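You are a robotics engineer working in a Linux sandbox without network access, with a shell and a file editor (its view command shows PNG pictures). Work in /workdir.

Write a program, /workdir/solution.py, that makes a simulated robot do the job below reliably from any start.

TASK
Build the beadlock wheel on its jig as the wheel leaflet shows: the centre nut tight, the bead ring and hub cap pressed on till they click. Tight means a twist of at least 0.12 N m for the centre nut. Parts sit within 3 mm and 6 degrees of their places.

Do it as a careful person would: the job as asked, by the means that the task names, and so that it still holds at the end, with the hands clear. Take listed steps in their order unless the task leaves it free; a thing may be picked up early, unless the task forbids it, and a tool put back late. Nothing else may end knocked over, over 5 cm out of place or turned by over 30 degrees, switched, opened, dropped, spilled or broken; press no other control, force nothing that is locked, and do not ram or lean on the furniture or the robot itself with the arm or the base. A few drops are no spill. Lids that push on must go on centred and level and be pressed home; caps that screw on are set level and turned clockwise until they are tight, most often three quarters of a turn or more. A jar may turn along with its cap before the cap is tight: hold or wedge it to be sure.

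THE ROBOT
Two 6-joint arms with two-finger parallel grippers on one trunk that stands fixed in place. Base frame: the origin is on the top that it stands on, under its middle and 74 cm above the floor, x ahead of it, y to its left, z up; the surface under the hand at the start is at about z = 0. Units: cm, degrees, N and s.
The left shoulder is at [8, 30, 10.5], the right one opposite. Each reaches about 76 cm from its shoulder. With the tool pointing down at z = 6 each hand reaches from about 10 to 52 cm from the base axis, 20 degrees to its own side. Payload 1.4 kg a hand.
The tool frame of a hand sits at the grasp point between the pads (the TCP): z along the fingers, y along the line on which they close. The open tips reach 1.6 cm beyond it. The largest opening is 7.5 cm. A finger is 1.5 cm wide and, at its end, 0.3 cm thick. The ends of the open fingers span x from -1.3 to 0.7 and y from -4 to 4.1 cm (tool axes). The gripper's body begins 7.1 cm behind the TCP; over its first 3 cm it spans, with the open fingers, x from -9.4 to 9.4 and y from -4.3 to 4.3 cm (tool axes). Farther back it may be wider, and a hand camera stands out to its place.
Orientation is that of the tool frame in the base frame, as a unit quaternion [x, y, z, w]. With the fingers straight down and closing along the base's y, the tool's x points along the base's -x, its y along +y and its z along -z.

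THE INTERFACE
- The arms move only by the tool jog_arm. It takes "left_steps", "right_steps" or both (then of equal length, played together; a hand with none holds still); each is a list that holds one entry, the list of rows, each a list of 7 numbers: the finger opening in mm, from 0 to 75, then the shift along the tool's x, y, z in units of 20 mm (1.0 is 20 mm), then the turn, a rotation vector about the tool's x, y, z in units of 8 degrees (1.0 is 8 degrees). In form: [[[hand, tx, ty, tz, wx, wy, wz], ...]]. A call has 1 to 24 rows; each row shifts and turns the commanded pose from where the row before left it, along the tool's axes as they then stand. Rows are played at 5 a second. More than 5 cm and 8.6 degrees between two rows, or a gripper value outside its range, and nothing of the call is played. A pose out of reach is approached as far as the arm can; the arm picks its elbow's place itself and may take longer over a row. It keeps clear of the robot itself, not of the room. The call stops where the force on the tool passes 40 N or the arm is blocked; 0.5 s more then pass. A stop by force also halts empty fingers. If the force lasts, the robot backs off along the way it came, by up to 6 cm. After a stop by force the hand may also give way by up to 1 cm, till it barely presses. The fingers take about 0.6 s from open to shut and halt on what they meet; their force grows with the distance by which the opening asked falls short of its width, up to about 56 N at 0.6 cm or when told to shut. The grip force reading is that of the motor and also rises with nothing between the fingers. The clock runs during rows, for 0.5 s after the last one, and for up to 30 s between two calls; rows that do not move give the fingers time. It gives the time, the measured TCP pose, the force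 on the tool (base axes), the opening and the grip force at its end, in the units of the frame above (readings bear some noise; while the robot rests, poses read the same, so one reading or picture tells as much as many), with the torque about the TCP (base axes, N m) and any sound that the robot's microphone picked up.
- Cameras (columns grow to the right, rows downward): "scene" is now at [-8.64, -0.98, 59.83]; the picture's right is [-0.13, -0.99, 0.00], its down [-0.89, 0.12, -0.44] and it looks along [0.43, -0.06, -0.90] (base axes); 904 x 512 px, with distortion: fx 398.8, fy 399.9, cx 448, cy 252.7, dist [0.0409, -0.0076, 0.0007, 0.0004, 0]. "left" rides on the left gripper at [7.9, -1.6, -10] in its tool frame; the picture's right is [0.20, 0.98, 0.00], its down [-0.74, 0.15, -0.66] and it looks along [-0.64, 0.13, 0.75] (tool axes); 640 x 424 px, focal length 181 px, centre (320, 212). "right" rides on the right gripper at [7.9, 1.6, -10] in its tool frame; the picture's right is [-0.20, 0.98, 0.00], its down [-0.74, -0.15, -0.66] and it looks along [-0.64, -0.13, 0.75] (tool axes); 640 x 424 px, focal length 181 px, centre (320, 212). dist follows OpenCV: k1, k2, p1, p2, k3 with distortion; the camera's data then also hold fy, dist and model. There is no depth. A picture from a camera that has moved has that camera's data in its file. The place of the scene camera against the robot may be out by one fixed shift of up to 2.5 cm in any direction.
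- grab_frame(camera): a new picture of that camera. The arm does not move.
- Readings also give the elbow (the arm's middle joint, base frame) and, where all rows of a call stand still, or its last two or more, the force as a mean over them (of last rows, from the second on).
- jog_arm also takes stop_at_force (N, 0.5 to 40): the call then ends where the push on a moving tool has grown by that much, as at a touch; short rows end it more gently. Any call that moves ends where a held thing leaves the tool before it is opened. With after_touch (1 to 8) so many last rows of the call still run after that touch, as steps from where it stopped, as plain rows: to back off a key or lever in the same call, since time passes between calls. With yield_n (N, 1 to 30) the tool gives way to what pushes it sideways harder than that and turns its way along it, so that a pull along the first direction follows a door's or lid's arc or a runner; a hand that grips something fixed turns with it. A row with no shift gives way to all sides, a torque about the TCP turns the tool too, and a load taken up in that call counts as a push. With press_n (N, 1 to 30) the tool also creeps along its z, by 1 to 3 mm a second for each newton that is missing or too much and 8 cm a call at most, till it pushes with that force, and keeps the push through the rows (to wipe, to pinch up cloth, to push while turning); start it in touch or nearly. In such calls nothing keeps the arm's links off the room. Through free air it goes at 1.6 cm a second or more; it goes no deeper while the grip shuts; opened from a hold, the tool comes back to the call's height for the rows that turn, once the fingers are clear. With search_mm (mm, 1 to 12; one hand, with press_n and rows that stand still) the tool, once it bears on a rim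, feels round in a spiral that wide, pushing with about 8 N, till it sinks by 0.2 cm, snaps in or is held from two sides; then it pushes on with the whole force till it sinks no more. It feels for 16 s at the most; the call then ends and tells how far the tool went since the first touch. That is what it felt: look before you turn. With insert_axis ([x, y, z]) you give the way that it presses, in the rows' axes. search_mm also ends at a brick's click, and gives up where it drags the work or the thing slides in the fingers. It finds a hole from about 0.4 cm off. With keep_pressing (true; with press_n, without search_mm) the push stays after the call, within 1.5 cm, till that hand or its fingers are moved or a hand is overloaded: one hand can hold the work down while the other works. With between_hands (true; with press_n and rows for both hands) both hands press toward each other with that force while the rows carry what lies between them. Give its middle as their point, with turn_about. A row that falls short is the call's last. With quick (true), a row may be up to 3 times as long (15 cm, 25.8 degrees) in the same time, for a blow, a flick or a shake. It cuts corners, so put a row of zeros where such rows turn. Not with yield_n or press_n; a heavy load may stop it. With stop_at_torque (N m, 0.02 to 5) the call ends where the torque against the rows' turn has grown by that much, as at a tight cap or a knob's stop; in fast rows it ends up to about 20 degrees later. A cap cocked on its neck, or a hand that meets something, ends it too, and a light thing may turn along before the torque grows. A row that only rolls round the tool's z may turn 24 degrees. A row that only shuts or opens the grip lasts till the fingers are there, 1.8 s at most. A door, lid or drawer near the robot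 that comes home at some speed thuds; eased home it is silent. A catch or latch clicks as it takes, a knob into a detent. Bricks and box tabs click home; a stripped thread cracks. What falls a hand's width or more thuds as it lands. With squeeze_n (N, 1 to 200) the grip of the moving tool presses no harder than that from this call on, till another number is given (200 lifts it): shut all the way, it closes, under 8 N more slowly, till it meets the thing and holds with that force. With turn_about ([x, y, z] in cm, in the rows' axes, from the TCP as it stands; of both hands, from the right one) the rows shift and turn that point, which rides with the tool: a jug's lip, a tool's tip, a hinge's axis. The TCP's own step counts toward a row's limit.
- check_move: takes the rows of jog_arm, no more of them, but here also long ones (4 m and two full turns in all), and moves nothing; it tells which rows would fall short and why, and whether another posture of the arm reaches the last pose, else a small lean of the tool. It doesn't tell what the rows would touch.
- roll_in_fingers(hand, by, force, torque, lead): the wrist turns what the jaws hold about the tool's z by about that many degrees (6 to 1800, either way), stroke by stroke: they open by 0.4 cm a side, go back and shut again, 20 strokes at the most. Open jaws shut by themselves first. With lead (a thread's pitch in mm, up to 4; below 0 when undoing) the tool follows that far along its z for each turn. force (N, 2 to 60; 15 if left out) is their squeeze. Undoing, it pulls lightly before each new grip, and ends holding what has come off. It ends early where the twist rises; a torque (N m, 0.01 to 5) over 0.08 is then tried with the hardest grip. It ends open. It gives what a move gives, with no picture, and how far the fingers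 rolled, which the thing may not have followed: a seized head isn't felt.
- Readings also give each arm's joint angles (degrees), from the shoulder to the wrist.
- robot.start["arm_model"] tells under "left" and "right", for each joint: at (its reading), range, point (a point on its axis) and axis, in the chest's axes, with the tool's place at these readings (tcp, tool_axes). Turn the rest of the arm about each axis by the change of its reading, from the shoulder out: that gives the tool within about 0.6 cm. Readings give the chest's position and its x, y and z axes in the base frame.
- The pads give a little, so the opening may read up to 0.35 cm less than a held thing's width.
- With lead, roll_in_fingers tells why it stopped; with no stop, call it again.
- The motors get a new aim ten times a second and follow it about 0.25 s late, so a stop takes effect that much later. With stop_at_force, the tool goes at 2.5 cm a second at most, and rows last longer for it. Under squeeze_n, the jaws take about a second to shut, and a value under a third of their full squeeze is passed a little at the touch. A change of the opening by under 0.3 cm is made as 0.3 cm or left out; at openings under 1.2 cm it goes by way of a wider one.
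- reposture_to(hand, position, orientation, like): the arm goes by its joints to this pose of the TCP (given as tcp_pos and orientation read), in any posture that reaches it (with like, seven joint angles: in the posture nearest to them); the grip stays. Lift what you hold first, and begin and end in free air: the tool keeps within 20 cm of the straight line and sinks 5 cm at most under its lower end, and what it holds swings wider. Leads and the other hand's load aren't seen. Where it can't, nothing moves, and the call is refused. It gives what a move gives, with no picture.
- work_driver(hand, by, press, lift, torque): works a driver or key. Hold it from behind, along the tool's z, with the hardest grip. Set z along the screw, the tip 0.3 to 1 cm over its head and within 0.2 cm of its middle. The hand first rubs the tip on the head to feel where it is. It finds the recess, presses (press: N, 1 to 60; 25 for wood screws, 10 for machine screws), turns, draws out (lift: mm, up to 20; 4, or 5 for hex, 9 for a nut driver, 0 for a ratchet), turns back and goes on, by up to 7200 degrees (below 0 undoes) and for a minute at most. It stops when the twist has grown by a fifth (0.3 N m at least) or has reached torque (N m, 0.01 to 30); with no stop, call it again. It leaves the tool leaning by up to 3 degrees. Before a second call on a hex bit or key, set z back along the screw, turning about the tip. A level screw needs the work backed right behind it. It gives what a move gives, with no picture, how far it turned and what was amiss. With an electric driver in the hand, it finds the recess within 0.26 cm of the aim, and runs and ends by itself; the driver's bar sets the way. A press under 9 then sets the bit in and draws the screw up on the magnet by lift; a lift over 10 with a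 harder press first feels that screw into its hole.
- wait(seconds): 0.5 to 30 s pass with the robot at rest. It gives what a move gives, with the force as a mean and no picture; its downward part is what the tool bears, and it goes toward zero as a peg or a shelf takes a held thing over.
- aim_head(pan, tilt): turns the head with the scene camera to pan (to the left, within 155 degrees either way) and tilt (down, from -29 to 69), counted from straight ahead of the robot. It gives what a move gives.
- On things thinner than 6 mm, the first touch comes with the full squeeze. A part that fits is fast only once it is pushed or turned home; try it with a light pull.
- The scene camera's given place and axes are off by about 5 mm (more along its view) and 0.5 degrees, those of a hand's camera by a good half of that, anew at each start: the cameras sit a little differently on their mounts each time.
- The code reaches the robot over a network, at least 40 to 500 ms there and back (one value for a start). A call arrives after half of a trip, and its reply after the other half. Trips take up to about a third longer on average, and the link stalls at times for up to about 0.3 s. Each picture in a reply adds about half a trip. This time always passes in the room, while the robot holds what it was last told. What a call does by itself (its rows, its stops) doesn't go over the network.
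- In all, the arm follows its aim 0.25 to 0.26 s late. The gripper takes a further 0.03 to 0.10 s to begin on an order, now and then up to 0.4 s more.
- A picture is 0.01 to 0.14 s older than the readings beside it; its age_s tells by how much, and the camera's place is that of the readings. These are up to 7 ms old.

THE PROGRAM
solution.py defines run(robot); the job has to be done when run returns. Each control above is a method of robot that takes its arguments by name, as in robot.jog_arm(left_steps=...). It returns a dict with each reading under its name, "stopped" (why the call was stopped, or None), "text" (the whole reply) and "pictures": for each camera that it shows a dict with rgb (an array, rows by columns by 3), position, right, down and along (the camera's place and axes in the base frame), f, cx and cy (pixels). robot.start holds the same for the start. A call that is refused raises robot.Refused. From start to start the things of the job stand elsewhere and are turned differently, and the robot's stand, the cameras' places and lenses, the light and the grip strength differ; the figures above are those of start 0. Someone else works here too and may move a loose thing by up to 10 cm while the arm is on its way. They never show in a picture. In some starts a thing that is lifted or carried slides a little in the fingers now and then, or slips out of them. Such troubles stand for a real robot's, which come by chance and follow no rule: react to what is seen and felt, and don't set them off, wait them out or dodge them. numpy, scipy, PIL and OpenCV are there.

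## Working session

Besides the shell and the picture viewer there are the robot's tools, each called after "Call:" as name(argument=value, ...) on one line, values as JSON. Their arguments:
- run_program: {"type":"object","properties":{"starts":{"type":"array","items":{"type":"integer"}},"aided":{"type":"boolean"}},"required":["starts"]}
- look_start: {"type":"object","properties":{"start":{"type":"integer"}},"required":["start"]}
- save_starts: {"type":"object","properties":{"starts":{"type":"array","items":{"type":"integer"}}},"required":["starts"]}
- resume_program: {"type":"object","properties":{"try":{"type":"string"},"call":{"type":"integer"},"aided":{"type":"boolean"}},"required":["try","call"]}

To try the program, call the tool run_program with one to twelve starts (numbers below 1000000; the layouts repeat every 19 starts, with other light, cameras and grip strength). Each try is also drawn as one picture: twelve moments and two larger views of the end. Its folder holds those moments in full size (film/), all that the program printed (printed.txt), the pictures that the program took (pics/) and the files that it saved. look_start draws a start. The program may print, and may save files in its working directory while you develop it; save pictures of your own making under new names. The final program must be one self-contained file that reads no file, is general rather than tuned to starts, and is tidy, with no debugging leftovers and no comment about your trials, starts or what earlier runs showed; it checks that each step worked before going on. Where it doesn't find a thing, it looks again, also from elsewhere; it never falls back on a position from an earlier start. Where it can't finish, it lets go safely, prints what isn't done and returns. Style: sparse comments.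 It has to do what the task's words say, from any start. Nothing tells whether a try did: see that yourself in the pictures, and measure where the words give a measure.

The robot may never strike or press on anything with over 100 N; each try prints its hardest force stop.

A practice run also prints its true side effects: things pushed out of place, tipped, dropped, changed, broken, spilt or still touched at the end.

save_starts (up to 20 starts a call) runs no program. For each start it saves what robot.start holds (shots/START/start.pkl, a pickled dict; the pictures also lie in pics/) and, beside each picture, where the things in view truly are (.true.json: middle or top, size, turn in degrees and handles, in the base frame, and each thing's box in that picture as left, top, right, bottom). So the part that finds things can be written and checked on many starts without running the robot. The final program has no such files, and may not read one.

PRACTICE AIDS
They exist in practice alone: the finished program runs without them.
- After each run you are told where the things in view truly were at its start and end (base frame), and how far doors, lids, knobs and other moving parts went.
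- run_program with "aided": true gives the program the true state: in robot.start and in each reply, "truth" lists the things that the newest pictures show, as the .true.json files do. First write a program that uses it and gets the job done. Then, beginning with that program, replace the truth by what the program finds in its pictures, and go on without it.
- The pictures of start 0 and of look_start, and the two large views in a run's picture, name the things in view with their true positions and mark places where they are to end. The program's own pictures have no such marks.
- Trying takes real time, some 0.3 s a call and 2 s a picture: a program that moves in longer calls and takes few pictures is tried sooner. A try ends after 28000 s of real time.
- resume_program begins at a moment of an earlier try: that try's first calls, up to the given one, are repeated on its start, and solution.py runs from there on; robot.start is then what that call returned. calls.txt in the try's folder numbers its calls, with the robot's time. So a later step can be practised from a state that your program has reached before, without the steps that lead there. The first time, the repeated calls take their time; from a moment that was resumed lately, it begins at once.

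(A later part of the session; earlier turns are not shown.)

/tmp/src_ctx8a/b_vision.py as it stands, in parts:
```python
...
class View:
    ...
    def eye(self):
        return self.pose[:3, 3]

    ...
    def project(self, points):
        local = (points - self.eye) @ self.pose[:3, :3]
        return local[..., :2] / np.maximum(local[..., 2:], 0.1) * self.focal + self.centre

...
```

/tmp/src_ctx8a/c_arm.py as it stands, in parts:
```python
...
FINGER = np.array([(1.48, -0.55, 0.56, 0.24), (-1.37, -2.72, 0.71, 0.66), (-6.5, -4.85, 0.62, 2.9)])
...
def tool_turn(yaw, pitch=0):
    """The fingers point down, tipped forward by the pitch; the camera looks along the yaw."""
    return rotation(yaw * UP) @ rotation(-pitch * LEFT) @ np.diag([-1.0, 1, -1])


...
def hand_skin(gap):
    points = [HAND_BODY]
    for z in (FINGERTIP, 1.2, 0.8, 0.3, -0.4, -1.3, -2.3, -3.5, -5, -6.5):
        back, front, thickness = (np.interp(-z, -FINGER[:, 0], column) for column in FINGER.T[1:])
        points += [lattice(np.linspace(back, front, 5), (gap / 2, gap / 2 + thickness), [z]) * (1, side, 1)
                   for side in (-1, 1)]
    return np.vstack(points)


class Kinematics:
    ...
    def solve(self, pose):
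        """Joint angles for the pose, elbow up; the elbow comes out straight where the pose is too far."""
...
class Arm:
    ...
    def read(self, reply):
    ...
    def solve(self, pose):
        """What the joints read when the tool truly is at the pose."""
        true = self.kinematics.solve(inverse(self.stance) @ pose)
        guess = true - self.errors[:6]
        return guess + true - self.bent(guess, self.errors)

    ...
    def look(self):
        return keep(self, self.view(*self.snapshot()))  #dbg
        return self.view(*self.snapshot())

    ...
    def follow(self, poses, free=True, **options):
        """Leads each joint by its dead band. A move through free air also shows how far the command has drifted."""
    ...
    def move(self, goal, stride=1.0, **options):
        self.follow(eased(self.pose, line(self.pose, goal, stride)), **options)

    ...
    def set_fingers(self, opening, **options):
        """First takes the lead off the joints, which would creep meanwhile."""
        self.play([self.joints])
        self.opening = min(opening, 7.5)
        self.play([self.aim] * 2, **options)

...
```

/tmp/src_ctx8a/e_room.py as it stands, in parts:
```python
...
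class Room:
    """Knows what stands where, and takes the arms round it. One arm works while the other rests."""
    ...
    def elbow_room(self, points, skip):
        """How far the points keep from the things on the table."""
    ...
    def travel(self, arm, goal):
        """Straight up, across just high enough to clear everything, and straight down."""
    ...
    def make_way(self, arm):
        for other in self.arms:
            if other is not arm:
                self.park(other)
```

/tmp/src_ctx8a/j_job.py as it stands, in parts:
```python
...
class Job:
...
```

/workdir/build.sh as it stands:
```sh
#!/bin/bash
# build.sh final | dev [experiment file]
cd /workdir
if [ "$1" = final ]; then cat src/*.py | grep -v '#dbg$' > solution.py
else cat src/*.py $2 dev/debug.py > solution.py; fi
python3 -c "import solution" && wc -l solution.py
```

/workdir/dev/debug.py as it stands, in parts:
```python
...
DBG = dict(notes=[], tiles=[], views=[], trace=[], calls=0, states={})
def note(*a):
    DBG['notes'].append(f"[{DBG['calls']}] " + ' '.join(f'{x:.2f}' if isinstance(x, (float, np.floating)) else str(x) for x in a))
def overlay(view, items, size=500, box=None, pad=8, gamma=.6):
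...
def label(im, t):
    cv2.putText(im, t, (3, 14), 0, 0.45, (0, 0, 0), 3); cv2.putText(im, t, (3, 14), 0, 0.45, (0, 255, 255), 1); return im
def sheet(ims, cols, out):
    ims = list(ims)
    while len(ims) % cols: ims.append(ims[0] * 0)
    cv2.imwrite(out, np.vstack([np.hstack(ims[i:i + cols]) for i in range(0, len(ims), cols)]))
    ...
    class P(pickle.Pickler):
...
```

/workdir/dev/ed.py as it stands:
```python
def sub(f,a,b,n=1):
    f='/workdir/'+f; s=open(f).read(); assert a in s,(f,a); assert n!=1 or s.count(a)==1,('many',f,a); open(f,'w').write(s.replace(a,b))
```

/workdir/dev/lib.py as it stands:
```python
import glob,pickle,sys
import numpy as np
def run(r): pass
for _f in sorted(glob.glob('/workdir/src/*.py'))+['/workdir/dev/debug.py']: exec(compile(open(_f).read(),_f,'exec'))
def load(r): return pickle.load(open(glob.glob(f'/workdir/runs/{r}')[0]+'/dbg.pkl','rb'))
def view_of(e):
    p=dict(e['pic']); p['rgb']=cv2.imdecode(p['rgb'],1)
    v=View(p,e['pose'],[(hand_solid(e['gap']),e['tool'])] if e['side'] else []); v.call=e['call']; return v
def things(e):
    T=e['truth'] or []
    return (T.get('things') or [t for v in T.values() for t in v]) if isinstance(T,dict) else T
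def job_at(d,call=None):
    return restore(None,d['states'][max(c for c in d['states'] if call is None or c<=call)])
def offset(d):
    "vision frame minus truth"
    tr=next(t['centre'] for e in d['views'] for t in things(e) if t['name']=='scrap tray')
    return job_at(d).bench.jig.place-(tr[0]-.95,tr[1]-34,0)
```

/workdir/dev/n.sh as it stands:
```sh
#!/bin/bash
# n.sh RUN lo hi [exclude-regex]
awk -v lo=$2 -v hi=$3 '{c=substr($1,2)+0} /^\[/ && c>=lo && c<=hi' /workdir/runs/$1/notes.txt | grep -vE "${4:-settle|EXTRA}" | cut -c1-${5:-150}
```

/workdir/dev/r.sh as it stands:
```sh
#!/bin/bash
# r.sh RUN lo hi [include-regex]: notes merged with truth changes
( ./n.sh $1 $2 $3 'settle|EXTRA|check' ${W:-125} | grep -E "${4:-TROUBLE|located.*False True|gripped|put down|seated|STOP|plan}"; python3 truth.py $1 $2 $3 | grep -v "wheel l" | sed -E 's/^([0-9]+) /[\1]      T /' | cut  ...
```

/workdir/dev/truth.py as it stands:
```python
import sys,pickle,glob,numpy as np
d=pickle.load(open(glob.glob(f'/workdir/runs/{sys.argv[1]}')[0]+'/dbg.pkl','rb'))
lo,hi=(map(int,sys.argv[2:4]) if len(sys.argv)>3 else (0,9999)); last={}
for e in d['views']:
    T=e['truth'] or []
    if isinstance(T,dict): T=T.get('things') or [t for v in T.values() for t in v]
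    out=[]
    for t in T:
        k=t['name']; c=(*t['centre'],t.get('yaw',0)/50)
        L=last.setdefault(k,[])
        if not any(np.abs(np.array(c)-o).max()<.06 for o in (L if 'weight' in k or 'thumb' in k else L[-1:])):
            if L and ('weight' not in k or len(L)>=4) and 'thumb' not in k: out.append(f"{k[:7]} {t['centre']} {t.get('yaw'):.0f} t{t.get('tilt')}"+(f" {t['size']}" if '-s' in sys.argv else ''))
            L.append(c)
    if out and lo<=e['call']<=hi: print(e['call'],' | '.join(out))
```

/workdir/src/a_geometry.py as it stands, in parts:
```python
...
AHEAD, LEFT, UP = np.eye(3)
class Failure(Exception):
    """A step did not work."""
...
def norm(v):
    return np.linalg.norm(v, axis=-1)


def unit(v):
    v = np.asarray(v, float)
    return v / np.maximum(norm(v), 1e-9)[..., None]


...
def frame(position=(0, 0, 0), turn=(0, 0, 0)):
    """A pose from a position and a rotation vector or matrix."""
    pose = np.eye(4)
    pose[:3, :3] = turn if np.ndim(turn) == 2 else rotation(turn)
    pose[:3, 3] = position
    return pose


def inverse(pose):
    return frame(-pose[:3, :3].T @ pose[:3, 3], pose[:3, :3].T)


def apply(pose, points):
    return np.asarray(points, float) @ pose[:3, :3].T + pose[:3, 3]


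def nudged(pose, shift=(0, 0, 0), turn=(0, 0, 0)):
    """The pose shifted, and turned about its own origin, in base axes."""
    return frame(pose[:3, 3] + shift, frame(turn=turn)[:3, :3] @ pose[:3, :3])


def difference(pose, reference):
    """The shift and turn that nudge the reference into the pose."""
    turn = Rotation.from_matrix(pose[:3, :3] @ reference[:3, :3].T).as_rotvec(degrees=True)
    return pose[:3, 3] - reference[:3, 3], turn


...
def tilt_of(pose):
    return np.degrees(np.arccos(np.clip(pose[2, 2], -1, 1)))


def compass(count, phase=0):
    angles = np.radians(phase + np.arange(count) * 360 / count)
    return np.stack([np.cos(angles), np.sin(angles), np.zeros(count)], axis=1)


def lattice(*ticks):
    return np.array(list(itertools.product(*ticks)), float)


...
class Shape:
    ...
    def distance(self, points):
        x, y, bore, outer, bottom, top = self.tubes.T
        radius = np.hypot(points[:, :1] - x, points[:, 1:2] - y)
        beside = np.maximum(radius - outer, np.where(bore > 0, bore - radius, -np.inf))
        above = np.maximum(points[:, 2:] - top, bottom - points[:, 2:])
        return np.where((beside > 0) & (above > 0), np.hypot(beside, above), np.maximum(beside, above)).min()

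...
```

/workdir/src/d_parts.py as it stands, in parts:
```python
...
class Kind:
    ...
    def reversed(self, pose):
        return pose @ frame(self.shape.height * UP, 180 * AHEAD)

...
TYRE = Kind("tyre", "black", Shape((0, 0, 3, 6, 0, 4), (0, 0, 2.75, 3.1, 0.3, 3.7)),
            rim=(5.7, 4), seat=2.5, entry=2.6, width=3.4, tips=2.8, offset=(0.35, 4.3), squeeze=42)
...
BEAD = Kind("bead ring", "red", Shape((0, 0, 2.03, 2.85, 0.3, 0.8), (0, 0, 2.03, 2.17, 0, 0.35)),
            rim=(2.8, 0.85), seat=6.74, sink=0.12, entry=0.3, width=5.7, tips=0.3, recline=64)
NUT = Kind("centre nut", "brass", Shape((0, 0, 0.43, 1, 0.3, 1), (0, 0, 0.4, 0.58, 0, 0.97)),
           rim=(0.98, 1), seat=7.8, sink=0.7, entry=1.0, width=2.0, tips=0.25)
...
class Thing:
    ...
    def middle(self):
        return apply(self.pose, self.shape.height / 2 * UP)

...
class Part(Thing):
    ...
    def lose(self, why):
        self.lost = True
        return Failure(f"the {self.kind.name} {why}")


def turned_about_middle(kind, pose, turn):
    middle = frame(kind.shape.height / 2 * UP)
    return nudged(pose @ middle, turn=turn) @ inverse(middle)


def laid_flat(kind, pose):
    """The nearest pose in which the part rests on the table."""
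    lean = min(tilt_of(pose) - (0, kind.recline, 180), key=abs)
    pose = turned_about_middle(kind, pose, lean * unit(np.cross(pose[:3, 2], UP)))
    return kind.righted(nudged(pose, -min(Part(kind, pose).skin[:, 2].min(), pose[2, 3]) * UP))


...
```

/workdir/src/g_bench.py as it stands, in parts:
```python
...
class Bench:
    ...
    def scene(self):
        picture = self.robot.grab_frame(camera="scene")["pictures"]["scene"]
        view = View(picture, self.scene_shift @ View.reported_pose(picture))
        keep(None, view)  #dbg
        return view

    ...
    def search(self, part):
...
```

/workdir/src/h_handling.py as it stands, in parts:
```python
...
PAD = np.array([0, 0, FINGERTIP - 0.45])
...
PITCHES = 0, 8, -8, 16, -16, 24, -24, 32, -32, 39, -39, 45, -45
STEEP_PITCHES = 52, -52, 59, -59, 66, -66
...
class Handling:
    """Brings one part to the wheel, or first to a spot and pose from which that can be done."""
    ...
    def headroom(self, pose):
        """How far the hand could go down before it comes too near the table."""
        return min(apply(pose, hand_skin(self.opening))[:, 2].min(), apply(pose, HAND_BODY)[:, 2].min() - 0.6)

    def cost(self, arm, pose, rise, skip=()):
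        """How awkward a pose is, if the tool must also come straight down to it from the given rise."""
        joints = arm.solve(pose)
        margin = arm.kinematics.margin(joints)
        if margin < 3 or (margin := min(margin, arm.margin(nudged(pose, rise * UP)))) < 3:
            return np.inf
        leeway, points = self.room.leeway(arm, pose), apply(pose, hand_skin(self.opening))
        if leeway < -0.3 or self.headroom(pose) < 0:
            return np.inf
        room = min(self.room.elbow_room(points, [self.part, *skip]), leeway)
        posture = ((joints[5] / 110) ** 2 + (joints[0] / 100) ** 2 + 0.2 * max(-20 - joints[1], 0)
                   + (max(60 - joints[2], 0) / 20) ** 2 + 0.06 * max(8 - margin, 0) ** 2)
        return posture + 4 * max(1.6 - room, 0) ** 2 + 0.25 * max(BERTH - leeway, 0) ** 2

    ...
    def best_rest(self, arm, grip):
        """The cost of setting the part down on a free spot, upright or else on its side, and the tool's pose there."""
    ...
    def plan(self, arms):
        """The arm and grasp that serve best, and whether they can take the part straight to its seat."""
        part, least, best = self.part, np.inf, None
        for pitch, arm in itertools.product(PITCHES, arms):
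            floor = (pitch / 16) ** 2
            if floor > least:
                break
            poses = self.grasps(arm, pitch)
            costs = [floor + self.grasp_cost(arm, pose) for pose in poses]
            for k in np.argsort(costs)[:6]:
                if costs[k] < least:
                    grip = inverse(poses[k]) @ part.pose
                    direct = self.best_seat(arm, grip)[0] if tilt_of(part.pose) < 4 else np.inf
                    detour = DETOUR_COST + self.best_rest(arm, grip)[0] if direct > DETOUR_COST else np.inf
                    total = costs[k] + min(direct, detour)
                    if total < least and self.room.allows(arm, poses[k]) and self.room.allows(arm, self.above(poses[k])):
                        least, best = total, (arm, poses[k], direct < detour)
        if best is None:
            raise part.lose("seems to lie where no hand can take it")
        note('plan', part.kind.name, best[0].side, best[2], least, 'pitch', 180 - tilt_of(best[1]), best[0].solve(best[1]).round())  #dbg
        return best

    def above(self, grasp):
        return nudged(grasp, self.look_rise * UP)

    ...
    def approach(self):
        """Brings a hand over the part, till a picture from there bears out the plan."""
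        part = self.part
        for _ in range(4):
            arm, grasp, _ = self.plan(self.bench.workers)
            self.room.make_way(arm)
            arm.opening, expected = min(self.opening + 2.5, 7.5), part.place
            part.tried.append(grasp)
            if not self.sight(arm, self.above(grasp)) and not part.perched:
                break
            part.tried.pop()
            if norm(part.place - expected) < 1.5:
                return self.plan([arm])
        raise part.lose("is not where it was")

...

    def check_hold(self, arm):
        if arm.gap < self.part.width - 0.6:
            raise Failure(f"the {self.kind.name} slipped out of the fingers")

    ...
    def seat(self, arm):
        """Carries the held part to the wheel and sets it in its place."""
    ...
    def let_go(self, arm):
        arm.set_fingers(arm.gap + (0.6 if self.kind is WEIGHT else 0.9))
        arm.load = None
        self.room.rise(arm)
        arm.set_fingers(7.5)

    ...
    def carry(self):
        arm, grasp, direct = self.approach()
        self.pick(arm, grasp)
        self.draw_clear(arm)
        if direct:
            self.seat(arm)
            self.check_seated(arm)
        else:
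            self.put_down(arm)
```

```bash
cd /workdir; cat resume.sh; cat > exp/knock.py <<'E'


def _build(self):
    b=self.bench; L,a=self.room.arms
    for x in (L,a): x.read(b.robot.start); x.aim=x.joints
    a.aim=a.joints+np.array([-0.1,-0.5,1.2,-0.9,0,-0.1]); a.opening=0
    part=[p for p in b.loose if p.kind is BEAD][0]; part.pose=BEAD.reversed(frame((38.7,10.9,0.1))); a.load=part; a.grip=inverse(a.pose)@part.pose
    h=Handling(b,part); _,goal=h.best_rest(a,a.grip); P=[]
    a.follow=lambda poses,**k:P.extend(poses)
    self.room.travel(a,nudged(goal,1.2*UP)); del a.follow
    for i,p in enumerate(P[:-3]):
        a.follow([p],free=False); b.scene() if i%2==0 or i>14 else a.look()
        T=DBG['truth']; T=(T.get('things') or [t for v in T.values() for t in v]) if isinstance(T,dict) else T
        print(i,p[:3,3].round(1),difference(a.pose,p)[0].round(1),a.force,[(t['centre'],t['tilt']) for t in T if t['name'][:4]=='craw'])
Job.build=_build
E
sed -n 1,5p /dev/null
```

```text
#!/bin/bash
# resume.sh TRY CALL [exp]: dev build that resumes from a checkpoint
cd /workdir; python3 - "$@" <<'P'
import sys,pickle
d=pickle.load(open(f'runs/{sys.argv[1]}/dbg.pkl','rb')); c=int(sys.argv[2])
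open('/tmp/res.py','w').write((open(sys.argv[3]).read() if len(sys.argv)>3 else '')+f"\nRESUME={d['states'][c]!r}\nRESUME_AT={c}\n")
P
./build.sh dev /tmp/res.py
```

```bash
cd /workdir; ./resume.sh 045_start60 275 exp/knock.py
```

```text
2098 solution.py
```

Call:
resume_program(try="045_start60", call=294, aided=true)

```text
start 60: the program ran to its end; ended at 681 s after 61 calls; force stops 0; side effects: none; picture: runs/046_start60/film.png
truly, at the start (base frame, cm): rear rim half middle [39.7, -0.7, 3.3], turned -73.0 degrees; brass weight middle [15.9, 11.2, 1.1], turned -148.0 degrees; brass weight middle [34.7, -11.1, 1.1], turned 156.0 degrees; brass weight middle [31.6, -16.7, 1.1], turned 167.0 degrees; brass weight middle [47.2, 1.1, 1.1], turned 132.0 degrees; inner ring middle [26.2, 20.9, 1.3], turned -162.0 degrees; crawler tyre middle [43.7, 23.3, 2.0], turned -180.0 degrees; front rim half middle [11.4, -2.9, 1.0], turned -140.0 degrees; bead ring middle [38.3, 9.1, 0.5], turned 73.0 degrees; centre nut middle [46.1, 9.0, 0.5], turned -32.0 degrees; hub cap middle [31.0, -13.4, 0.6], turned 68.0 degrees; thumb nut middle [42.2, 36.9, 0.6], turned -90.0 degrees; thumb nut middle [42.2, 41.9, 0.6], turned -90.0 degrees; scrap tray middle [30.2, 37.9, 1.1], turned -90.0 degrees; gearbox cover middle [41.7, 52.4, 1.7], turned -90.0 degrees; gearbox leaflet middle [63.1, 53.4, 13.3], turned -90.0 degrees
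truly, at the end (base frame, cm): rear rim half middle [32.1, -1.2, 4.5], turned -123.0 degrees; brass weight middle [31.6, 0.6, 3.5], turned 59.0 degrees; inner ring middle [31.9, -0.7, 2.9], turned 108.0 degrees; crawler tyre middle [32.0, -0.8, 3.6], turned 154.0 degrees; front rim half middle [32.2, -1.4, 5.1], turned -119.0 degrees; bead ring middle [17.6, -9.8, 0.5], turned 100.0 degrees; centre nut middle [46.1, 9.0, 0.5], turned -32.0 degrees; hub cap middle [31.0, -13.4, 0.6], turned 68.0 degrees; scrap tray middle [30.2, 37.9, 1.1], turned -90.0 degrees; thumb nut middle [42.2, 36.9, 0.6], turned -90.0 degrees; thumb nut middle [42.2, 41.9, 0.6], turned -90.0 degrees; gearbox cover middle [41.7, 52.4, 1.7], turned -90.0 degrees
0 [39.4 10.3  2.4] [-0.1  0.   0.1] [ 0.1 -1.1 -0.8] [([29.3, 3.8, 4.5], 0)]
1 [39.4 10.3  3.2] [-0.   0.   0.2] [-1.1  0.  -0.2] [([29.3, 3.8, 4.5], 0)]
2 [39.4 10.3  4. ] [-0.1  0.   0.2] [-1.5 -1.2 -1. ] [([29.3, 3.8, 4.5], 0)]
3 [38.3  8.9  9.8] [ 0.1 -0.   0. ] [ 0.7 -0.8 -0.5] [([29.3, 3.8, 4.5], 0)]
4 [37.3  7.6  9.8] [-0.2 -0.1  0. ] [3.5 2.1 1.4] [([29.3, 3.8, 4.5], 0)]
5 [36.1  6.2  9.9] [-0.   0.  -0.3] [0.8 1.  0.1] [([29.3, 3.8, 4.5], 0)]
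6 [34.9  5.  11. ] [-0.  0. -0.] [1.2 1.5 0.4] [([29.3, 3.8, 4.5], 0)]
7 [33.7  3.8 11.4] [ 0.   0.1 -0.1] [3.  1.4 1.7] [([29.3, 3.8, 4.5], 0)]
8 [32.4  2.6 12. ] [-0.1  0.  -0.1] [ 0.6  0.7 -0.3] [([29.3, 3.8, 4.5], 0)]
9 [31.1  1.5 12.6] [ 0.   0.  -0.1] [-0.1  0.3  0.1] [([29.3, 3.8, 4.5], 0)]
10 [29.9  0.4 12.6] [-0.1  0.  -0.1] [ 0.5  0.6 -0.4] [([29.3, 3.8, 4.5], 0)]
11 [28.6 -0.6 12.6] [ 0.  -0.  -0.1] [2.6 1.6 1. ] [([29.3, 3.8, 4.5], 0)]
12 [27.3 -1.5 11.9] [-0. -0.  0.] [-0.4  0.5  0. ] [([29.3, 3.8, 4.5], 0)]
13 [26.  -2.4 11.9] [ 0.   0.1 -0.1] [ 0.9  0.8 -0.5] [([29.3, 3.8, 4.5], 0)]
14 [24.8 -3.2 11.9] [ 0.1  0.  -0.2] [ 1.   0.9 -0.9] [([29.3, 3.8, 4.5], 0)]
15 [23.6 -4.  11. ] [-0.  -0.1  0.3] [0.2 0.3 0.1] [([29.3, 3.8, 4.5], 0)]
16 [22.4 -4.6  7.9] [ 0.  -0.   0.1] [-0.1 -0.6  0. ] [([29.3, 3.8, 4.5], 0)]
17 [21.2 -5.3  7.9] [-0.1  0.   0.1] [-0.4 -0.6 -0.1] [([29.3, 3.8, 4.5], 0)]
18 [20.1 -5.9  7.9] [ 0.1  0.  -0.1] [ 0.9 -0.3  0. ] [([29.3, 3.8, 4.5], 0)]
19 [19.  -6.5  7.9] [0.1 0.1 0.2] [1.4 0.9 0.1] [([29.3, 3.5, 4.8], 7)]
20 [17.8 -7.   6.5] [ 0.  -0.   0.4] [ 0.4 -0.5  1.6] [([29.7, 1.8, 5.1], 32)]
21 [16.8 -7.6  6.4] [-0.1 -0.1  0. ] [ 0.1 -0.4 -0.9] [([32.1, -0.8, 3.6], 19)]
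22 [16.2 -7.9  6.4] [-0.1 -0.  -0. ] [ 1.8 -0.6  0. ] [([32.0, -0.8, 3.6], 19)]
23 [15.8 -8.   6.4] [-0.  0. -0.] [-0.6  0.3 -0.6] [([32.0, -0.8, 3.6], 19)]
24 [15.7 -8.1  6.4] [-0. -0.  0.] [-0.7  0.1  0.6] [([32.0, -0.8, 3.6], 19)]
Not done: fit the bead ring, press the bead ring home, fit the centre nut, tighten the centre nut, fit the hub cap, press the hub cap home.
calls 336 pics 26 cpu 4
```

```bash
cd /workdir/dev; cat > t2.py <<'E'
from lib import *
d=load('046_start60'); ims=[]
for i in (14,19,24):
    e=d['views'][i]; v=view_of(e); tr=[t for t in d['trace'] if t[0]<=e['call']][-1]; pose=tr[8]
    px=v.project(apply(pose,hand_skin(5.7))); c=v.project(apply(pose,(-3,0,-9))); h=140; k=600/2/h
    im=overlay(v,[],600,box=(*c,h),gamma=.5)
    for u,p in zip(px,hand_skin(5.7)): cv2.circle(im,tuple(np.round((u-c)*k+300).astype(int).tolist()),1,(0,255,255) if p[2]>-7 else (0,0,255) if p[2]>-13 else (255,255,0),-1)
    ims.append(im)
sheet(ims,3,'/workdir/v/a.png')
E
python3 t2.py
```

```text
(no output)
```

View /workdir/v/a.png

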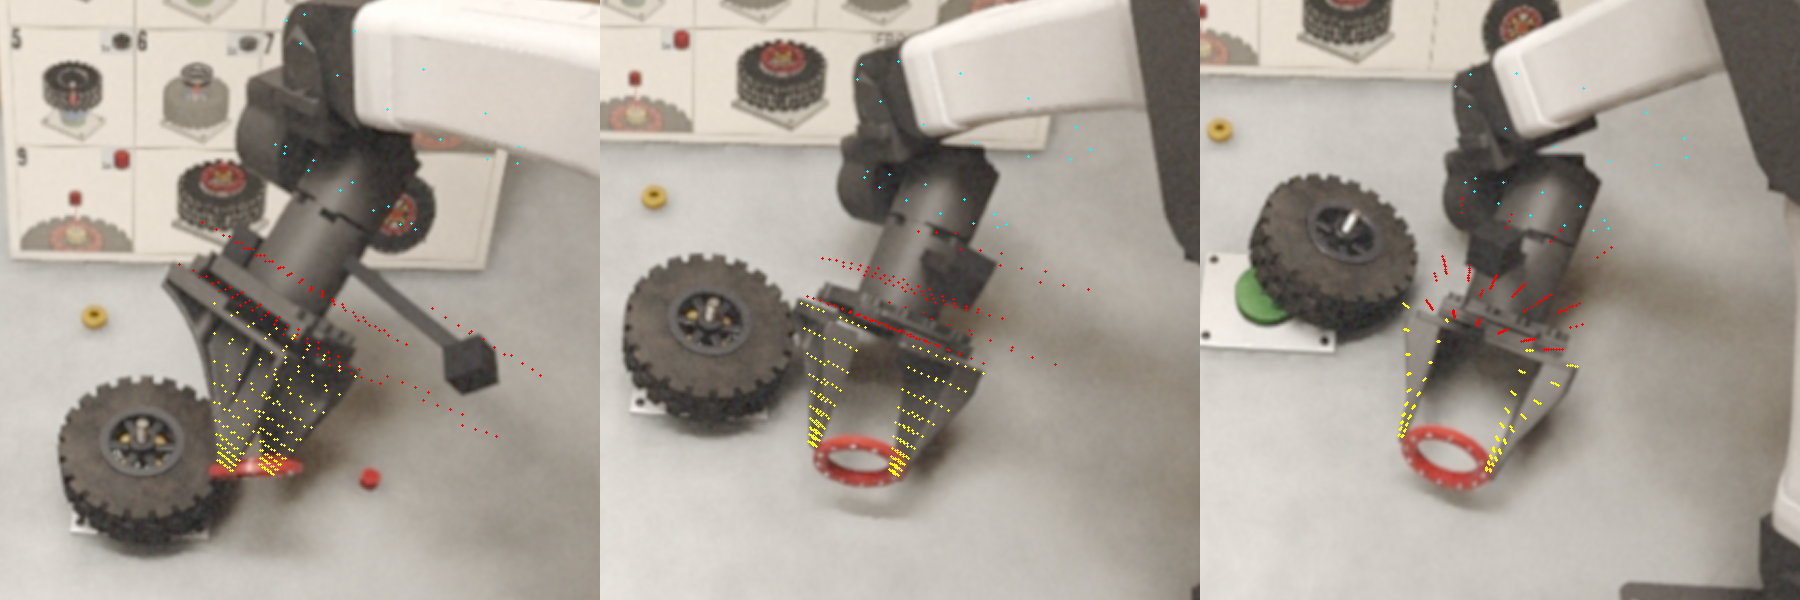

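```bash
cd /workdir/dev; cat > t.py <<'E'
from ed import sub
sub('src/c_arm.py','''        back, front, thickness = (np.interp(-z, -FINGER[:, 0], column) for column in FINGER.T[1:])
        points += [lattice(np.linspace(back, front, 5), (gap / 2, gap / 2 + thickness), [z]) * (1, side, 1)
                   for side in (-1, 1)]
''','''        back, front, thickness = (np.interp(-z, -FINGER[:, 0], column) for column in FINGER.T[1:])
        flare = np.interp(z, (-6.5, -5, -3.5, -1.4), (4.5, 2, 0.8, 0))
        section = lattice(np.linspace(back - flare, front, 5 + round(flare)), (gap / 2, gap / 2 + thickness), [z])
        points += [section, section * (1, -1, 1)]
''')
E
python3 t.py; cat > t2.py <<'E'
from lib import *
d=load('046_start60'); ims=[]
for i in (4,8,12,14,16,17):
    e=d['views'][i]; v=view_of(e); tr=[t for t in d['trace'] if t[0]<=e['call']][-1]; pose=tr[8]
    px=v.project(apply(pose,hand_skin(5.7))); c=v.project(apply(pose,(-3,0,-4))); h=85; k=500/2/h
    im=overlay(v,[],500,box=(*c,h),gamma=.5)
    for u,p in zip(px,hand_skin(5.7)): cv2.circle(im,tuple(np.round((u-c)*k+250).astype(int).tolist()),1,(0,255,255) if p[2]>-7 else (0,0,255) if p[2]>-13 else (255,255,0),-1)
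    ims.append(im)
sheet(ims,3,'/workdir/v/a.png')
E
python3 t2.py
```

```text
(no output)
```

View /workdir/v/a.png

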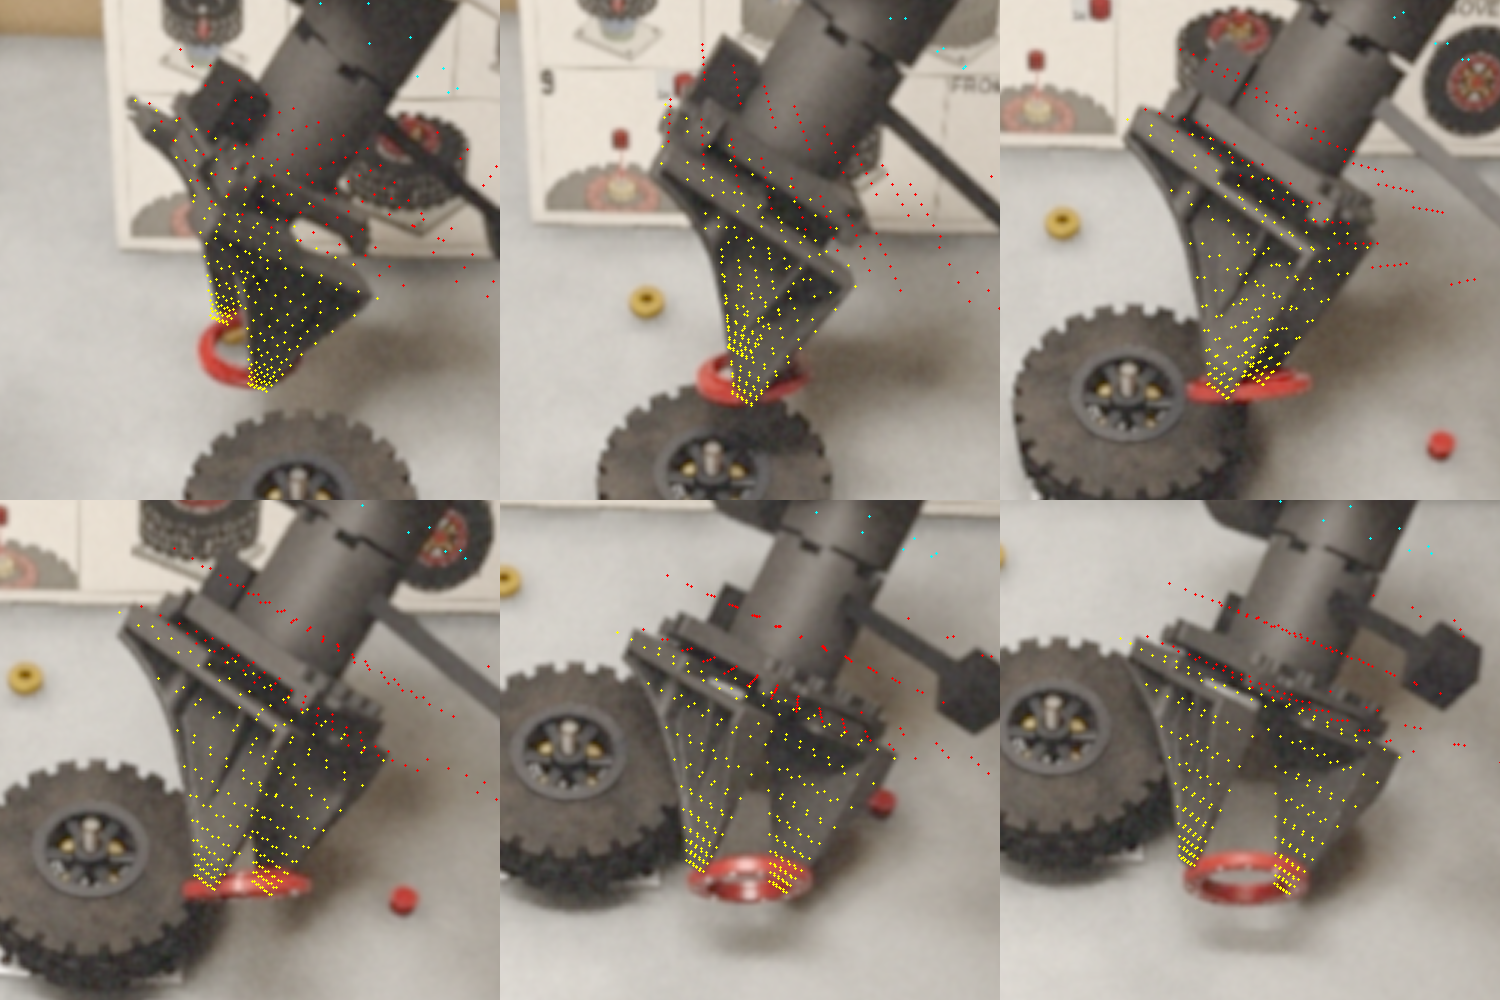

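```bash
cd /workdir/dev; cat > t.py <<'E'
from ed import sub
sub('src/c_arm.py','-2.3, -3.5, -5, -6.5):','-2.3, -3.5, -4.7, -5.8, -7):')
sub('src/c_arm.py','(-6.5, -5, -3.5, -1.4), (4.5, 2, 0.8, 0)','(-5.8, -4.7, -3.5, -1.4), (4.8, 2.2, 0.8, 0)')
E
python3 t.py; cat > t2.py <<'E'
import glob,re,collections
n=collections.Counter(); s=collections.Counter(); sl=collections.Counter()
for f in sorted(glob.glob('/workdir/runs/0[2-4]*/notes.txt')):
    k=None; out=[]
    for l in open(f):
        m=re.search(r'\] plan (\w+)',l)
        if m: k=m[1]
        if '] gripped' in l: n[k]+=1
        if 'STOP' in l and 'left the tool' in l:
            s[k]+=1; out.append(f"{k} {re.search(r'row \d+',l)[0]} {re.search(r'one (\[.*?\])',l)[1]}")
        if 'TROUBLE' in l and 'slid in' in l: sl[k]+=1; out.append('slid '+k)
    if out: print(f.split('/')[-2],*out,sep=' | ')
print(n,s,sl)
E
python3 t2.py | tr -s ' '
```

```text
024_start2 | tyre row 6 [32.13 10.71 8.27]
025_start4 | tyre row 7 [37.57 0.22 9.18]
026_start8 | brass row 14 [38.61 -1.36 9.82]
029_start10 | slid brass | slid brass | slid brass | slid brass
029_start11 | slid inner | slid hub
029_start13 | slid brass | slid brass
029_start18 | slid brass | slid brass | slid brass
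033_start4 | slid tyre | slid hub | slid hub | slid hub
034_start17 | tyre row 3 [32.39 24.94 5.78]
035_start21 | slid tyre
035_start29 | tyre row 11 [36.17 9.14 14.96] | front row 5 [17.99 12.45 6.15]
036_start20 | brass row 6 [ 30.11 -24.04 7.03] | tyre row 10 [ 33.98 -33.94 14.34]
037_start26 | tyre row 8 [38.11 17.37 8.68] | tyre row 8 [38.71 15.19 11.95] | tyre row 7 [33.84 13.21 14.64]
037_start34 | slid inner | inner row 9 [31.33 -2.97 10.61] | slid tyre
037_start36 | brass row 7 [ 30.07 -10.15 7.01]
039_start47 | brass row 14 [31.13 -5.81 11.94]
042_start44 | bead row 2 [23.81 0.49 9.36]
042_start46 | brass row 8 [31.49 -0.49 11.3 ]
045_start54 | rear row 8 [27.55 12.23 5.16]
045_start60 | bead row 2 [24.85 10.38 2.63]
Counter({'brass': 285, 'tyre': 103, 'bead': 97, 'hub': 92, 'rear': 80, 'front': 77, 'centre': 73, 'inner': 71}) Counter({'tyre': 8, 'brass': 5, 'bead': 2, 'front': 1, 'inner': 1, 'rear': 1}) Counter({'brass': 9, 'hub': 4, 'tyre': 3, 'inner': 2})
```

```bash
cd /workdir/dev; cat > t2.py <<'E'
from lib import *
# how close did the upper hand really come to the wheel at each grip made close to it?
for f in sorted(glob.glob('/workdir/runs/039*/dbg.pkl')+glob.glob('/workdir/runs/04[25]*/dbg.pkl')):
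    r=f.split('/')[-2]; d=load(r); out=[]; plan=''
    for l in d['notes']:
        c=int(l[1:l.index(']')])
        if '] plan' in l: plan=re.search(r'plan (\w+).*(True|False) ([\d.]+)',l)
        if '] gripped' in l:
            t=[t for t in d['trace'] if t[0]<=c][-1]; w=job_at(d,c).bench.wheel; sk=hand_skin(round(min(t[9]+1.4,7.5),1)); pts=apply(t[8],sk)
            u,a=w.distance(pts[sk[:,2]<-0.5]),w.distance(pts)
            if a<0.8: out.append(f'{c} {plan[1]} cost {plan[3]} all {a:.1f} upper {u:.1f} gap {t[9]}')
    print(r,*out,sep='\n    ')
E
python3 t2.py
```

```text
039_start38
039_start40
039_start41
039_start47
039_start49
039_start53
042_start42
    421 centre cost 20.31 all 0.3 upper 2.8 gap 1.98
    649 hub cost 14.51 all 0.8 upper 0.8 gap 1.42
042_start43
    326 bead cost 14.68 all 0.5 upper 1.8 gap 0.61
    345 bead cost 15.28 all 0.7 upper 3.4 gap 5.65
    439 bead cost 3.12 all 0.7 upper 3.4 gap 5.69
042_start44
    629 bead cost 14.60 all 0.8 upper 3.0 gap 4.41
    650 bead cost 14.83 all 0.6 upper 2.0 gap 0.63
    672 bead cost 14.44 all 0.6 upper 2.0 gap 0.61
    716 bead cost 3.91 all 0.7 upper 3.4 gap 5.61
042_start45
    332 centre cost 20.90 all 0.2 upper 2.9 gap 1.98
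042_start46
    100 brass cost 5.17 all 0.7 upper 0.7 gap 1.07
    300 bead cost 1.94 all 0.7 upper 0.7 gap 0.0
    406 bead cost 13.71 all 0.5 upper 1.9 gap 0.63
    426 bead cost 14.85 all 0.7 upper 2.7 gap 4.35
    448 bead cost 15.27 all 0.8 upper 2.5 gap 4.41
    490 bead cost 14.82 all 0.6 upper 2.2 gap 0.67
    509 bead cost 16.56 all 0.8 upper 2.3 gap 4.35
042_start48
045_start54
045_start55
    279 bead cost 0.71 all 0.3 upper 0.3 gap 5.67
045_start56
045_start57
    606 hub cost 10.56 all 0.3 upper 2.2 gap 1.39
045_start59
    242 inner cost 0.42 all 0.2 upper 0.2 gap 5.31
    354 bead cost 1.06 all 0.8 upper 0.8 gap 5.7
045_start60
```

```bash
cd /workdir/dev; cat > t.py <<'E'
from ed import sub
H='src/h_handling.py'
sub(H,'''        if leeway < -0.3 or self.headroom(pose) < 0:
            return np.inf
''','''        hits_wheel = self.wheel not in skip and min(self.wheel.distance(points + z * UP) for z in (0, 2, 4)) < 0
        if leeway < -0.3 or self.headroom(pose) < 0 or hits_wheel:
            return np.inf
''')
sub(H,'''        if best is None:
            raise part.lose("seems to lie where no hand can take it")
        note(''','''        if best: note(''')
sub(H,'''        """The arm and grasp that serve best, and whether they can take the part straight to its seat."""''',
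'''        """The arm and grasp that serve best, if any, and whether they can take the part straight to its seat."""''')
sub(H,'''            arm, grasp, _ = self.plan(self.bench.workers)
            self.room.make_way(arm)
            arm.opening, expected = min(self.opening + 2.5, 7.5), part.place
''','''            if (plan := self.plan(self.bench.workers)) is None:
                return None
            arm, grasp, _ = plan
            self.room.make_way(arm)
            spare = self.room.elbow_room(apply(self.above(grasp), hand_skin(self.opening)), [part]) - 0.5
            arm.opening, expected = min(self.opening + np.clip(2 * spare, 0, 2.5), 7.5), part.place
''')
sub(H,'''            if norm(part.place - expected) < 1.5:
                return self.plan([arm])
''','''            if norm(part.place - expected) < 1.5 and (plan := self.plan([arm])):
                return plan
''')
sub(H,'''    def check_hold(self, arm):''','''    def fetch_out(self):
        """Pinches a small part that lies against the wheel or under the tyre, and drags it into the open."""
        part = self.part
        outward = unit((part.middle - self.wheel.place) * (1, 1, 0))
        options = [(np.inf, None, None)]
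        for arm, turn, pitch in itertools.product(self.bench.workers, range(0, 360, 12), PITCHES):
            pinch = frame(part.middle, tool_turn(turn, pitch)) @ frame(-PAD)
            pinch = nudged(pinch, max(0.1 - self.headroom(pinch), 0) * UP)
            gap = min(self.wheel.distance(apply(pinch, hand_skin(self.opening)) + out * outward) for out in range(4))
            if gap > 0.2 and pinch[2, 3] < part.middle[2] + 1.5:
                options.append((self.cost(arm, nudged(pinch, 5 * outward), 2) + 3 / gap, arm, pinch))
        cost, arm, pinch = min(options, key=lambda option: option[0])
        part.lost = True
        if cost == np.inf or not self.kind.small or part.middle[2] > TYRE.seat:
            raise Failure(f"the {self.kind.name} seems to lie where no hand can take it")
        note('fetch', arm.side, cost, arm.solve(pinch).round(), 180 - tilt_of(pinch))  #dbg
        self.room.make_way(arm)
        arm.opening = self.opening
        self.room.travel(arm, nudged(pinch, 5 * outward))
        arm.move(pinch, 0.4, free=False)
        arm.set_fingers(0, squeeze_n=self.kind.squeeze)
        note('gripped', arm.gap, difference(arm.pose, pinch)[0] * 10)  #dbg
        part.pose = nudged(part.pose, 5 * outward)
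        arm.move(nudged(pinch, 5 * outward), 0.4, free=False)
        self.let_go(arm)

    def check_hold(self, arm):''')
sub(H,'''        arm, grasp, direct = self.approach()
''','''        if (plan := self.approach()) is None:
            return self.fetch_out()
        arm, grasp, direct = plan
''')
E
python3 t.py; cat > t2.py <<'E'
from lib import *
Room.allows=lambda *a:True
class Got(Exception): pass
def mw(s,a): raise Got(DBG['notes'][-1])
for r,c in (('045_start54',381),('045_start56',600)):
    d=load(r); c=[int(l[1:l.index(']')]) for l in d['notes'] if '== fit the centre nut' in l][0]; j=job_at(d,c); b=j.bench; part=[p for p in b.loose if p.kind is NUT][0]
    Room.make_way=mw
    for tilt in (0,90):
      for rad in (5.5,6.5,7.5,8.5,10):
        out=[]
        for i,w in enumerate(compass(12)):
            p=frame(b.wheel.place+rad*w); part.pose=laid_flat(NUT,turned_about_middle(NUT,p,tilt*compass(7)[i%7])); h=Handling(b,part)
            loc=np.abs(apply(inverse(b.jig.pose),part.middle))
            if loc[0]<4.9 and loc[1]<5.9: out.append('  .  '); continue
            if h.plan(b.workers): out.append('P%3.0f '%float(re.search(r'(True|False) ([\d.]+)',DBG['notes'][-1])[2])); continue
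            try: h.fetch_out()
            except Got as g: out.append('f%3.0f '%float(str(g).split()[3]))
            except Failure: out.append(' XXX ')
        print(tilt,rad,*out)
E
timeout 570 python3 t2.py
```

```text
0 5.5  XXX    .     .     .     .     .    XXX    .     .     .     .     .  
0 6.5 P 12  P 18    .   f  4    .   P 18   XXX   XXX    .   P 13    .   f  7 
0 7.5 P  5  P  5  P  7  P  8  P  9  P  9  P 10  P 10  P  6  P  6  P  8  P  6 
0 8.5 P  2  P  2  P  3  P  3  P  7  P  4  P  8  P  3  P  2  P  4  P  3  P  2 
0 10 P  1  P  1  P  1  P  2  P  3  P  2  P  5  P  2  P  1  P  1  P  1  P  1 
90 5.5  XXX    .     .     .     .     .    XXX    .     .     .     .     .  
90 6.5 f 10  f  6    .   f  5    .   f  9   XXX   XXX    .   f  7    .   f  8 
90 7.5 f  3  f  3  f  3  P 23  P 31  P 30  P 47  f 11  f  3  f  4  f  3  P 46 
90 8.5 f  2  P 25  P 34  P 22  P 36  P 29  P 44  P 39  P 28  P 48  P 48  P 35 
90 10 P 39  P 24  P 29  P 22  P 38  P 27  P 40  P 34  P 23  P 37  P 34  P 33 
0 5.5  XXX    .     .     .     .     .    XXX    .     .     .     .     .  
0 6.5  XXX   XXX    .   f  4    .   P 17  f 13  P 20    .   f  5    .   P 16 
0 7.5 P  8  P  7  P  6  P  7  P  9  P  7  P  8  P  8  P  8  P  8  P  7  P  7 
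0 8.5 P  2  P  3  P  3  P  3  P  5  P  4  P  3  P  3  P  2  P  3  P  3  P  3 
0 10 P  2  P  1  P  2  P  2  P  3  P  3  P  2  P  2  P  2  P  2  P  2  P  2 
90 5.5  XXX    .     .     .     .     .    XXX    .     .     .     .     .  
90 6.5  XXX   XXX    .   f  5    .   f 11  f 15  f 13    .   f  6    .   f 12 
90 7.5 f  6  f  3  f  3  P 23  P 39  P 26  P 30  f  4  f  3  f  3  f  3  P 44 
90 8.5 f  3  f  2  P 39  P 22  P 37  P 25  P 28  P 31  P 28  P 47  P 48  P 35 
90 10 P 26  P 38  P 33  P 22  P 34  P 26  P 30  P 23  P 23  P 37  P 37  P 34 
```

```bash
cd /workdir/dev; cat > t.py <<'E'
from ed import sub
H='src/h_handling.py'
sub(H,'''range(0, 360, 12), PITCHES):
            pinch = frame(part.middle, tool_turn''','''range(0, 360, 12), PITCHES + STEEP_PITCHES):
            pinch = frame(part.middle + 0.4 * outward, tool_turn''')
E
python3 t.py; sed -i 's/for tilt in (0,90)/for tilt in (90,)/; s/(5.5,6.5,7.5,8.5,10)/(5.5,6,6.5)/' t2.py; timeout 300 python3 t2.py; cd ..; ./resume.sh 045_start54 406
```

```text
90 5.5  XXX    .     .     .     .     .    XXX    .     .     .     .     .  
90 6 f 15  f  7    .   f  6    .   f 11   XXX   XXX    .   f  8    .   f 10 
90 6.5 f  5  f  4    .   f  4    .   f  6   XXX  f 19    .   f  9    .   f  4 
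90 5.5  XXX    .     .     .     .     .    XXX    .     .     .     .     .  
90 6  XXX   XXX    .   f  6    .   f 11  f 20  f 17    .   f  6    .   f 16 
90 6.5 f  8  f  6    .   f  4    .   f  7  f  9  f  7    .   f  4    .   f  6 
2114 solution.py
```

Call:
resume_program(try="045_start54", call=406, aided=true)

```text
start 54: the program ran to its end; ended at 1485 s after 268 calls; force stops 0; side effects: none; picture: runs/047_start54/film.png
truly, at the start (base frame, cm): rear rim half middle [27.4, 16.2, 3.3], turned -40.0 degrees; brass weight middle [35.4, -4.1, 1.1], turned -40.0 degrees; brass weight middle [30.9, -3.2, 1.1], turned 119.0 degrees; brass weight middle [44.8, -5.2, 1.1], turned -3.0 degrees; brass weight middle [16.3, 7.9, 1.1], turned -1.0 degrees; inner ring middle [14.5, 22.8, 1.3], turned -150.0 degrees; crawler tyre middle [40.4, 17.6, 2.0], turned -179.0 degrees; front rim half middle [10.1, 1.4, 1.0], turned -138.0 degrees; bead ring middle [24.0, -7.6, 0.5], turned 69.0 degrees; centre nut middle [28.5, -14.5, 0.5], turned -74.0 degrees; hub cap middle [11.1, 14.8, 0.6], turned 89.0 degrees; thumb nut middle [37.2, 36.9, 0.6], turned -90.0 degrees; thumb nut middle [37.2, 41.9, 0.6], turned -90.0 degrees; scrap tray middle [25.2, 37.9, 1.1], turned -90.0 degrees; gearbox cover middle [36.7, 52.4, 1.7], turned -90.0 degrees; gearbox leaflet middle [58.1, 53.4, 13.3], turned -90.0 degrees
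truly, at the end (base frame, cm): rear rim half middle [24.2, 3.9, 5.5], turned 0.0 degrees; brass weight middle [25.3, 5.0, 4.0], turned -44.0 degrees; inner ring middle [24.3, 3.9, 3.8], turned -74.0 degrees; crawler tyre middle [24.3, 3.9, 4.5], turned 151.0 degrees; front rim half middle [24.3, 4.0, 6.1], turned -30.0 degrees; bead ring middle [24.3, 4.0, 7.0], turned 70.0 degrees; centre nut middle [24.2, 3.9, 7.6], turned 177.0 degrees; hub cap middle [24.2, 3.9, 8.8], turned 60.0 degrees; scrap tray middle [25.2, 37.9, 1.1], turned -90.0 degrees; thumb nut middle [37.2, 36.9, 0.6], turned -90.0 degrees; thumb nut middle [37.2, 41.9, 0.6], turned -90.0 degrees; gearbox cover middle [36.7, 52.4, 1.7], turned -90.0 degrees; gearbox leaflet middle [58.1, 53.4, 13.3], turned -90.0 degrees
The wheel is built.
calls 674 pics 43 cpu 148
```

```bash
cd /workdir/dev; W=150 ./r.sh 047_start54 400 700 'TROUBLE|gripped|put down|located|plan|fetch|STOP' | head -40; cp -r ../src /tmp/src_ctx9a
```

```text
[415] located nothing
[425] located nothing
[435] located centre nut [27.24 -2.85 1. ] 90.00 0.20 False True
[435] fetch right 3.36 [ 37. 12. 120. 43. 72. 108.] 16.00
[440] gripped 0.97 [ 0.93 -0.07 -0.1 ]
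[449] T centre [28.8, -6.9, 1.0] 23 t90
[456] located nothing
[467] located nothing
[476] located nothing
[488] located centre nut [28.72 -7.28 1. ] 90.00 0.39 False True
[493] plan centre nut left False 23.68 pitch 39.00 [ 78. 46. 79. 64. 128. -78.]
[499] plan centre nut left False 23.06 pitch 39.00 [ 77. 46. 79. 64. 128. -79.]
[504] gripped 1.96 22.00 [ 0.33 -1.66 2.26]
[505] T centre [28.8, -7.0, 1.0] 108 t90
[508] put down [32.42 21.62 0. ] 6.14 45.00 [-0.47 0.17 -3.76] [ 0.3 -0.4 -0.4]
[513] plan centre nut left True 0.83 pitch 0.00 [ 19. 16. 112. 54. 90. -14.]
[515] plan centre nut left True 0.33 pitch 0.00 [ 19. 16. 111. 54. 90. -14.]
[515] T centre [32.3, 22.0, 0.5] -167 t0
[521] gripped 1.98 23.60 [ 0.01 -0.72 -0.19]
[522] T centre [32.3, 21.9, 0.5] -167 t0
[525] T centre [24.2, 3.8, 9.9] -178 t0
[534] T crawler [24.3, 3.9, 4.5] 151 t0 | front r [24.2, 4.0, 6.1] -30 t0 | bead ri [24.2, 4.0, 7.0] 70 t0 | centre [24.2, 3.9, 8.3] -178 t0
[616] STOP stopped in row 17 (left hand): the torque grew by the amount asked; the commanded pose is now the measured one [24.55 3.63 9.36] [ 0.4 0
[634] plan hub cap left True 1.00 pitch 0.00 [ 58. -13. 141. 54. 89. 47.]
[636] T inner r [24.3, 3.9, 3.8] -74 t0 | front r [24.3, 4.0, 6.1] -30 t0 | bead ri [24.3, 4.0, 7.0] 69 t0 | centre [24.2, 3.9, 7.6] 177 t0
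[638] plan hub cap left True 1.01 pitch 0.00 [ 57. -13. 141. 53. 89. 47.]
[642] gripped 1.39 21.60 [-0.32 0.58 -0.59]
[643] T hub cap [11.1, 14.9, 0.6] 89 t0
[646] T brass w [25.3, 5.0, 4.0] -44 t0 | hub cap [24.0, 3.8, 9.9] 60 t0
[656] T hub cap [24.2, 4.0, 8.9] 60 t0
[674] T hub cap [24.2, 3.9, 8.8] 60 t0
```

```bash
cd /workdir/dev; cat > t2.py <<'E'
from lib import *
d=load('047_start54'); ims=[]; off=offset(d)
for e in d['views']:
    if 449<=e['call']<=488 and e['side']:
        v=view_of(e); c=v.project(np.array([28.8,-6.9,1])+off)
        ims.append(label(overlay(v,[],200,box=(*c,40)),f"{e['call']} {e['side'][0]} {v.eye.round()}"))
sheet(ims,8,'/workdir/v/a.png')
E
python3 t2.py
```

```text
(no output)
```

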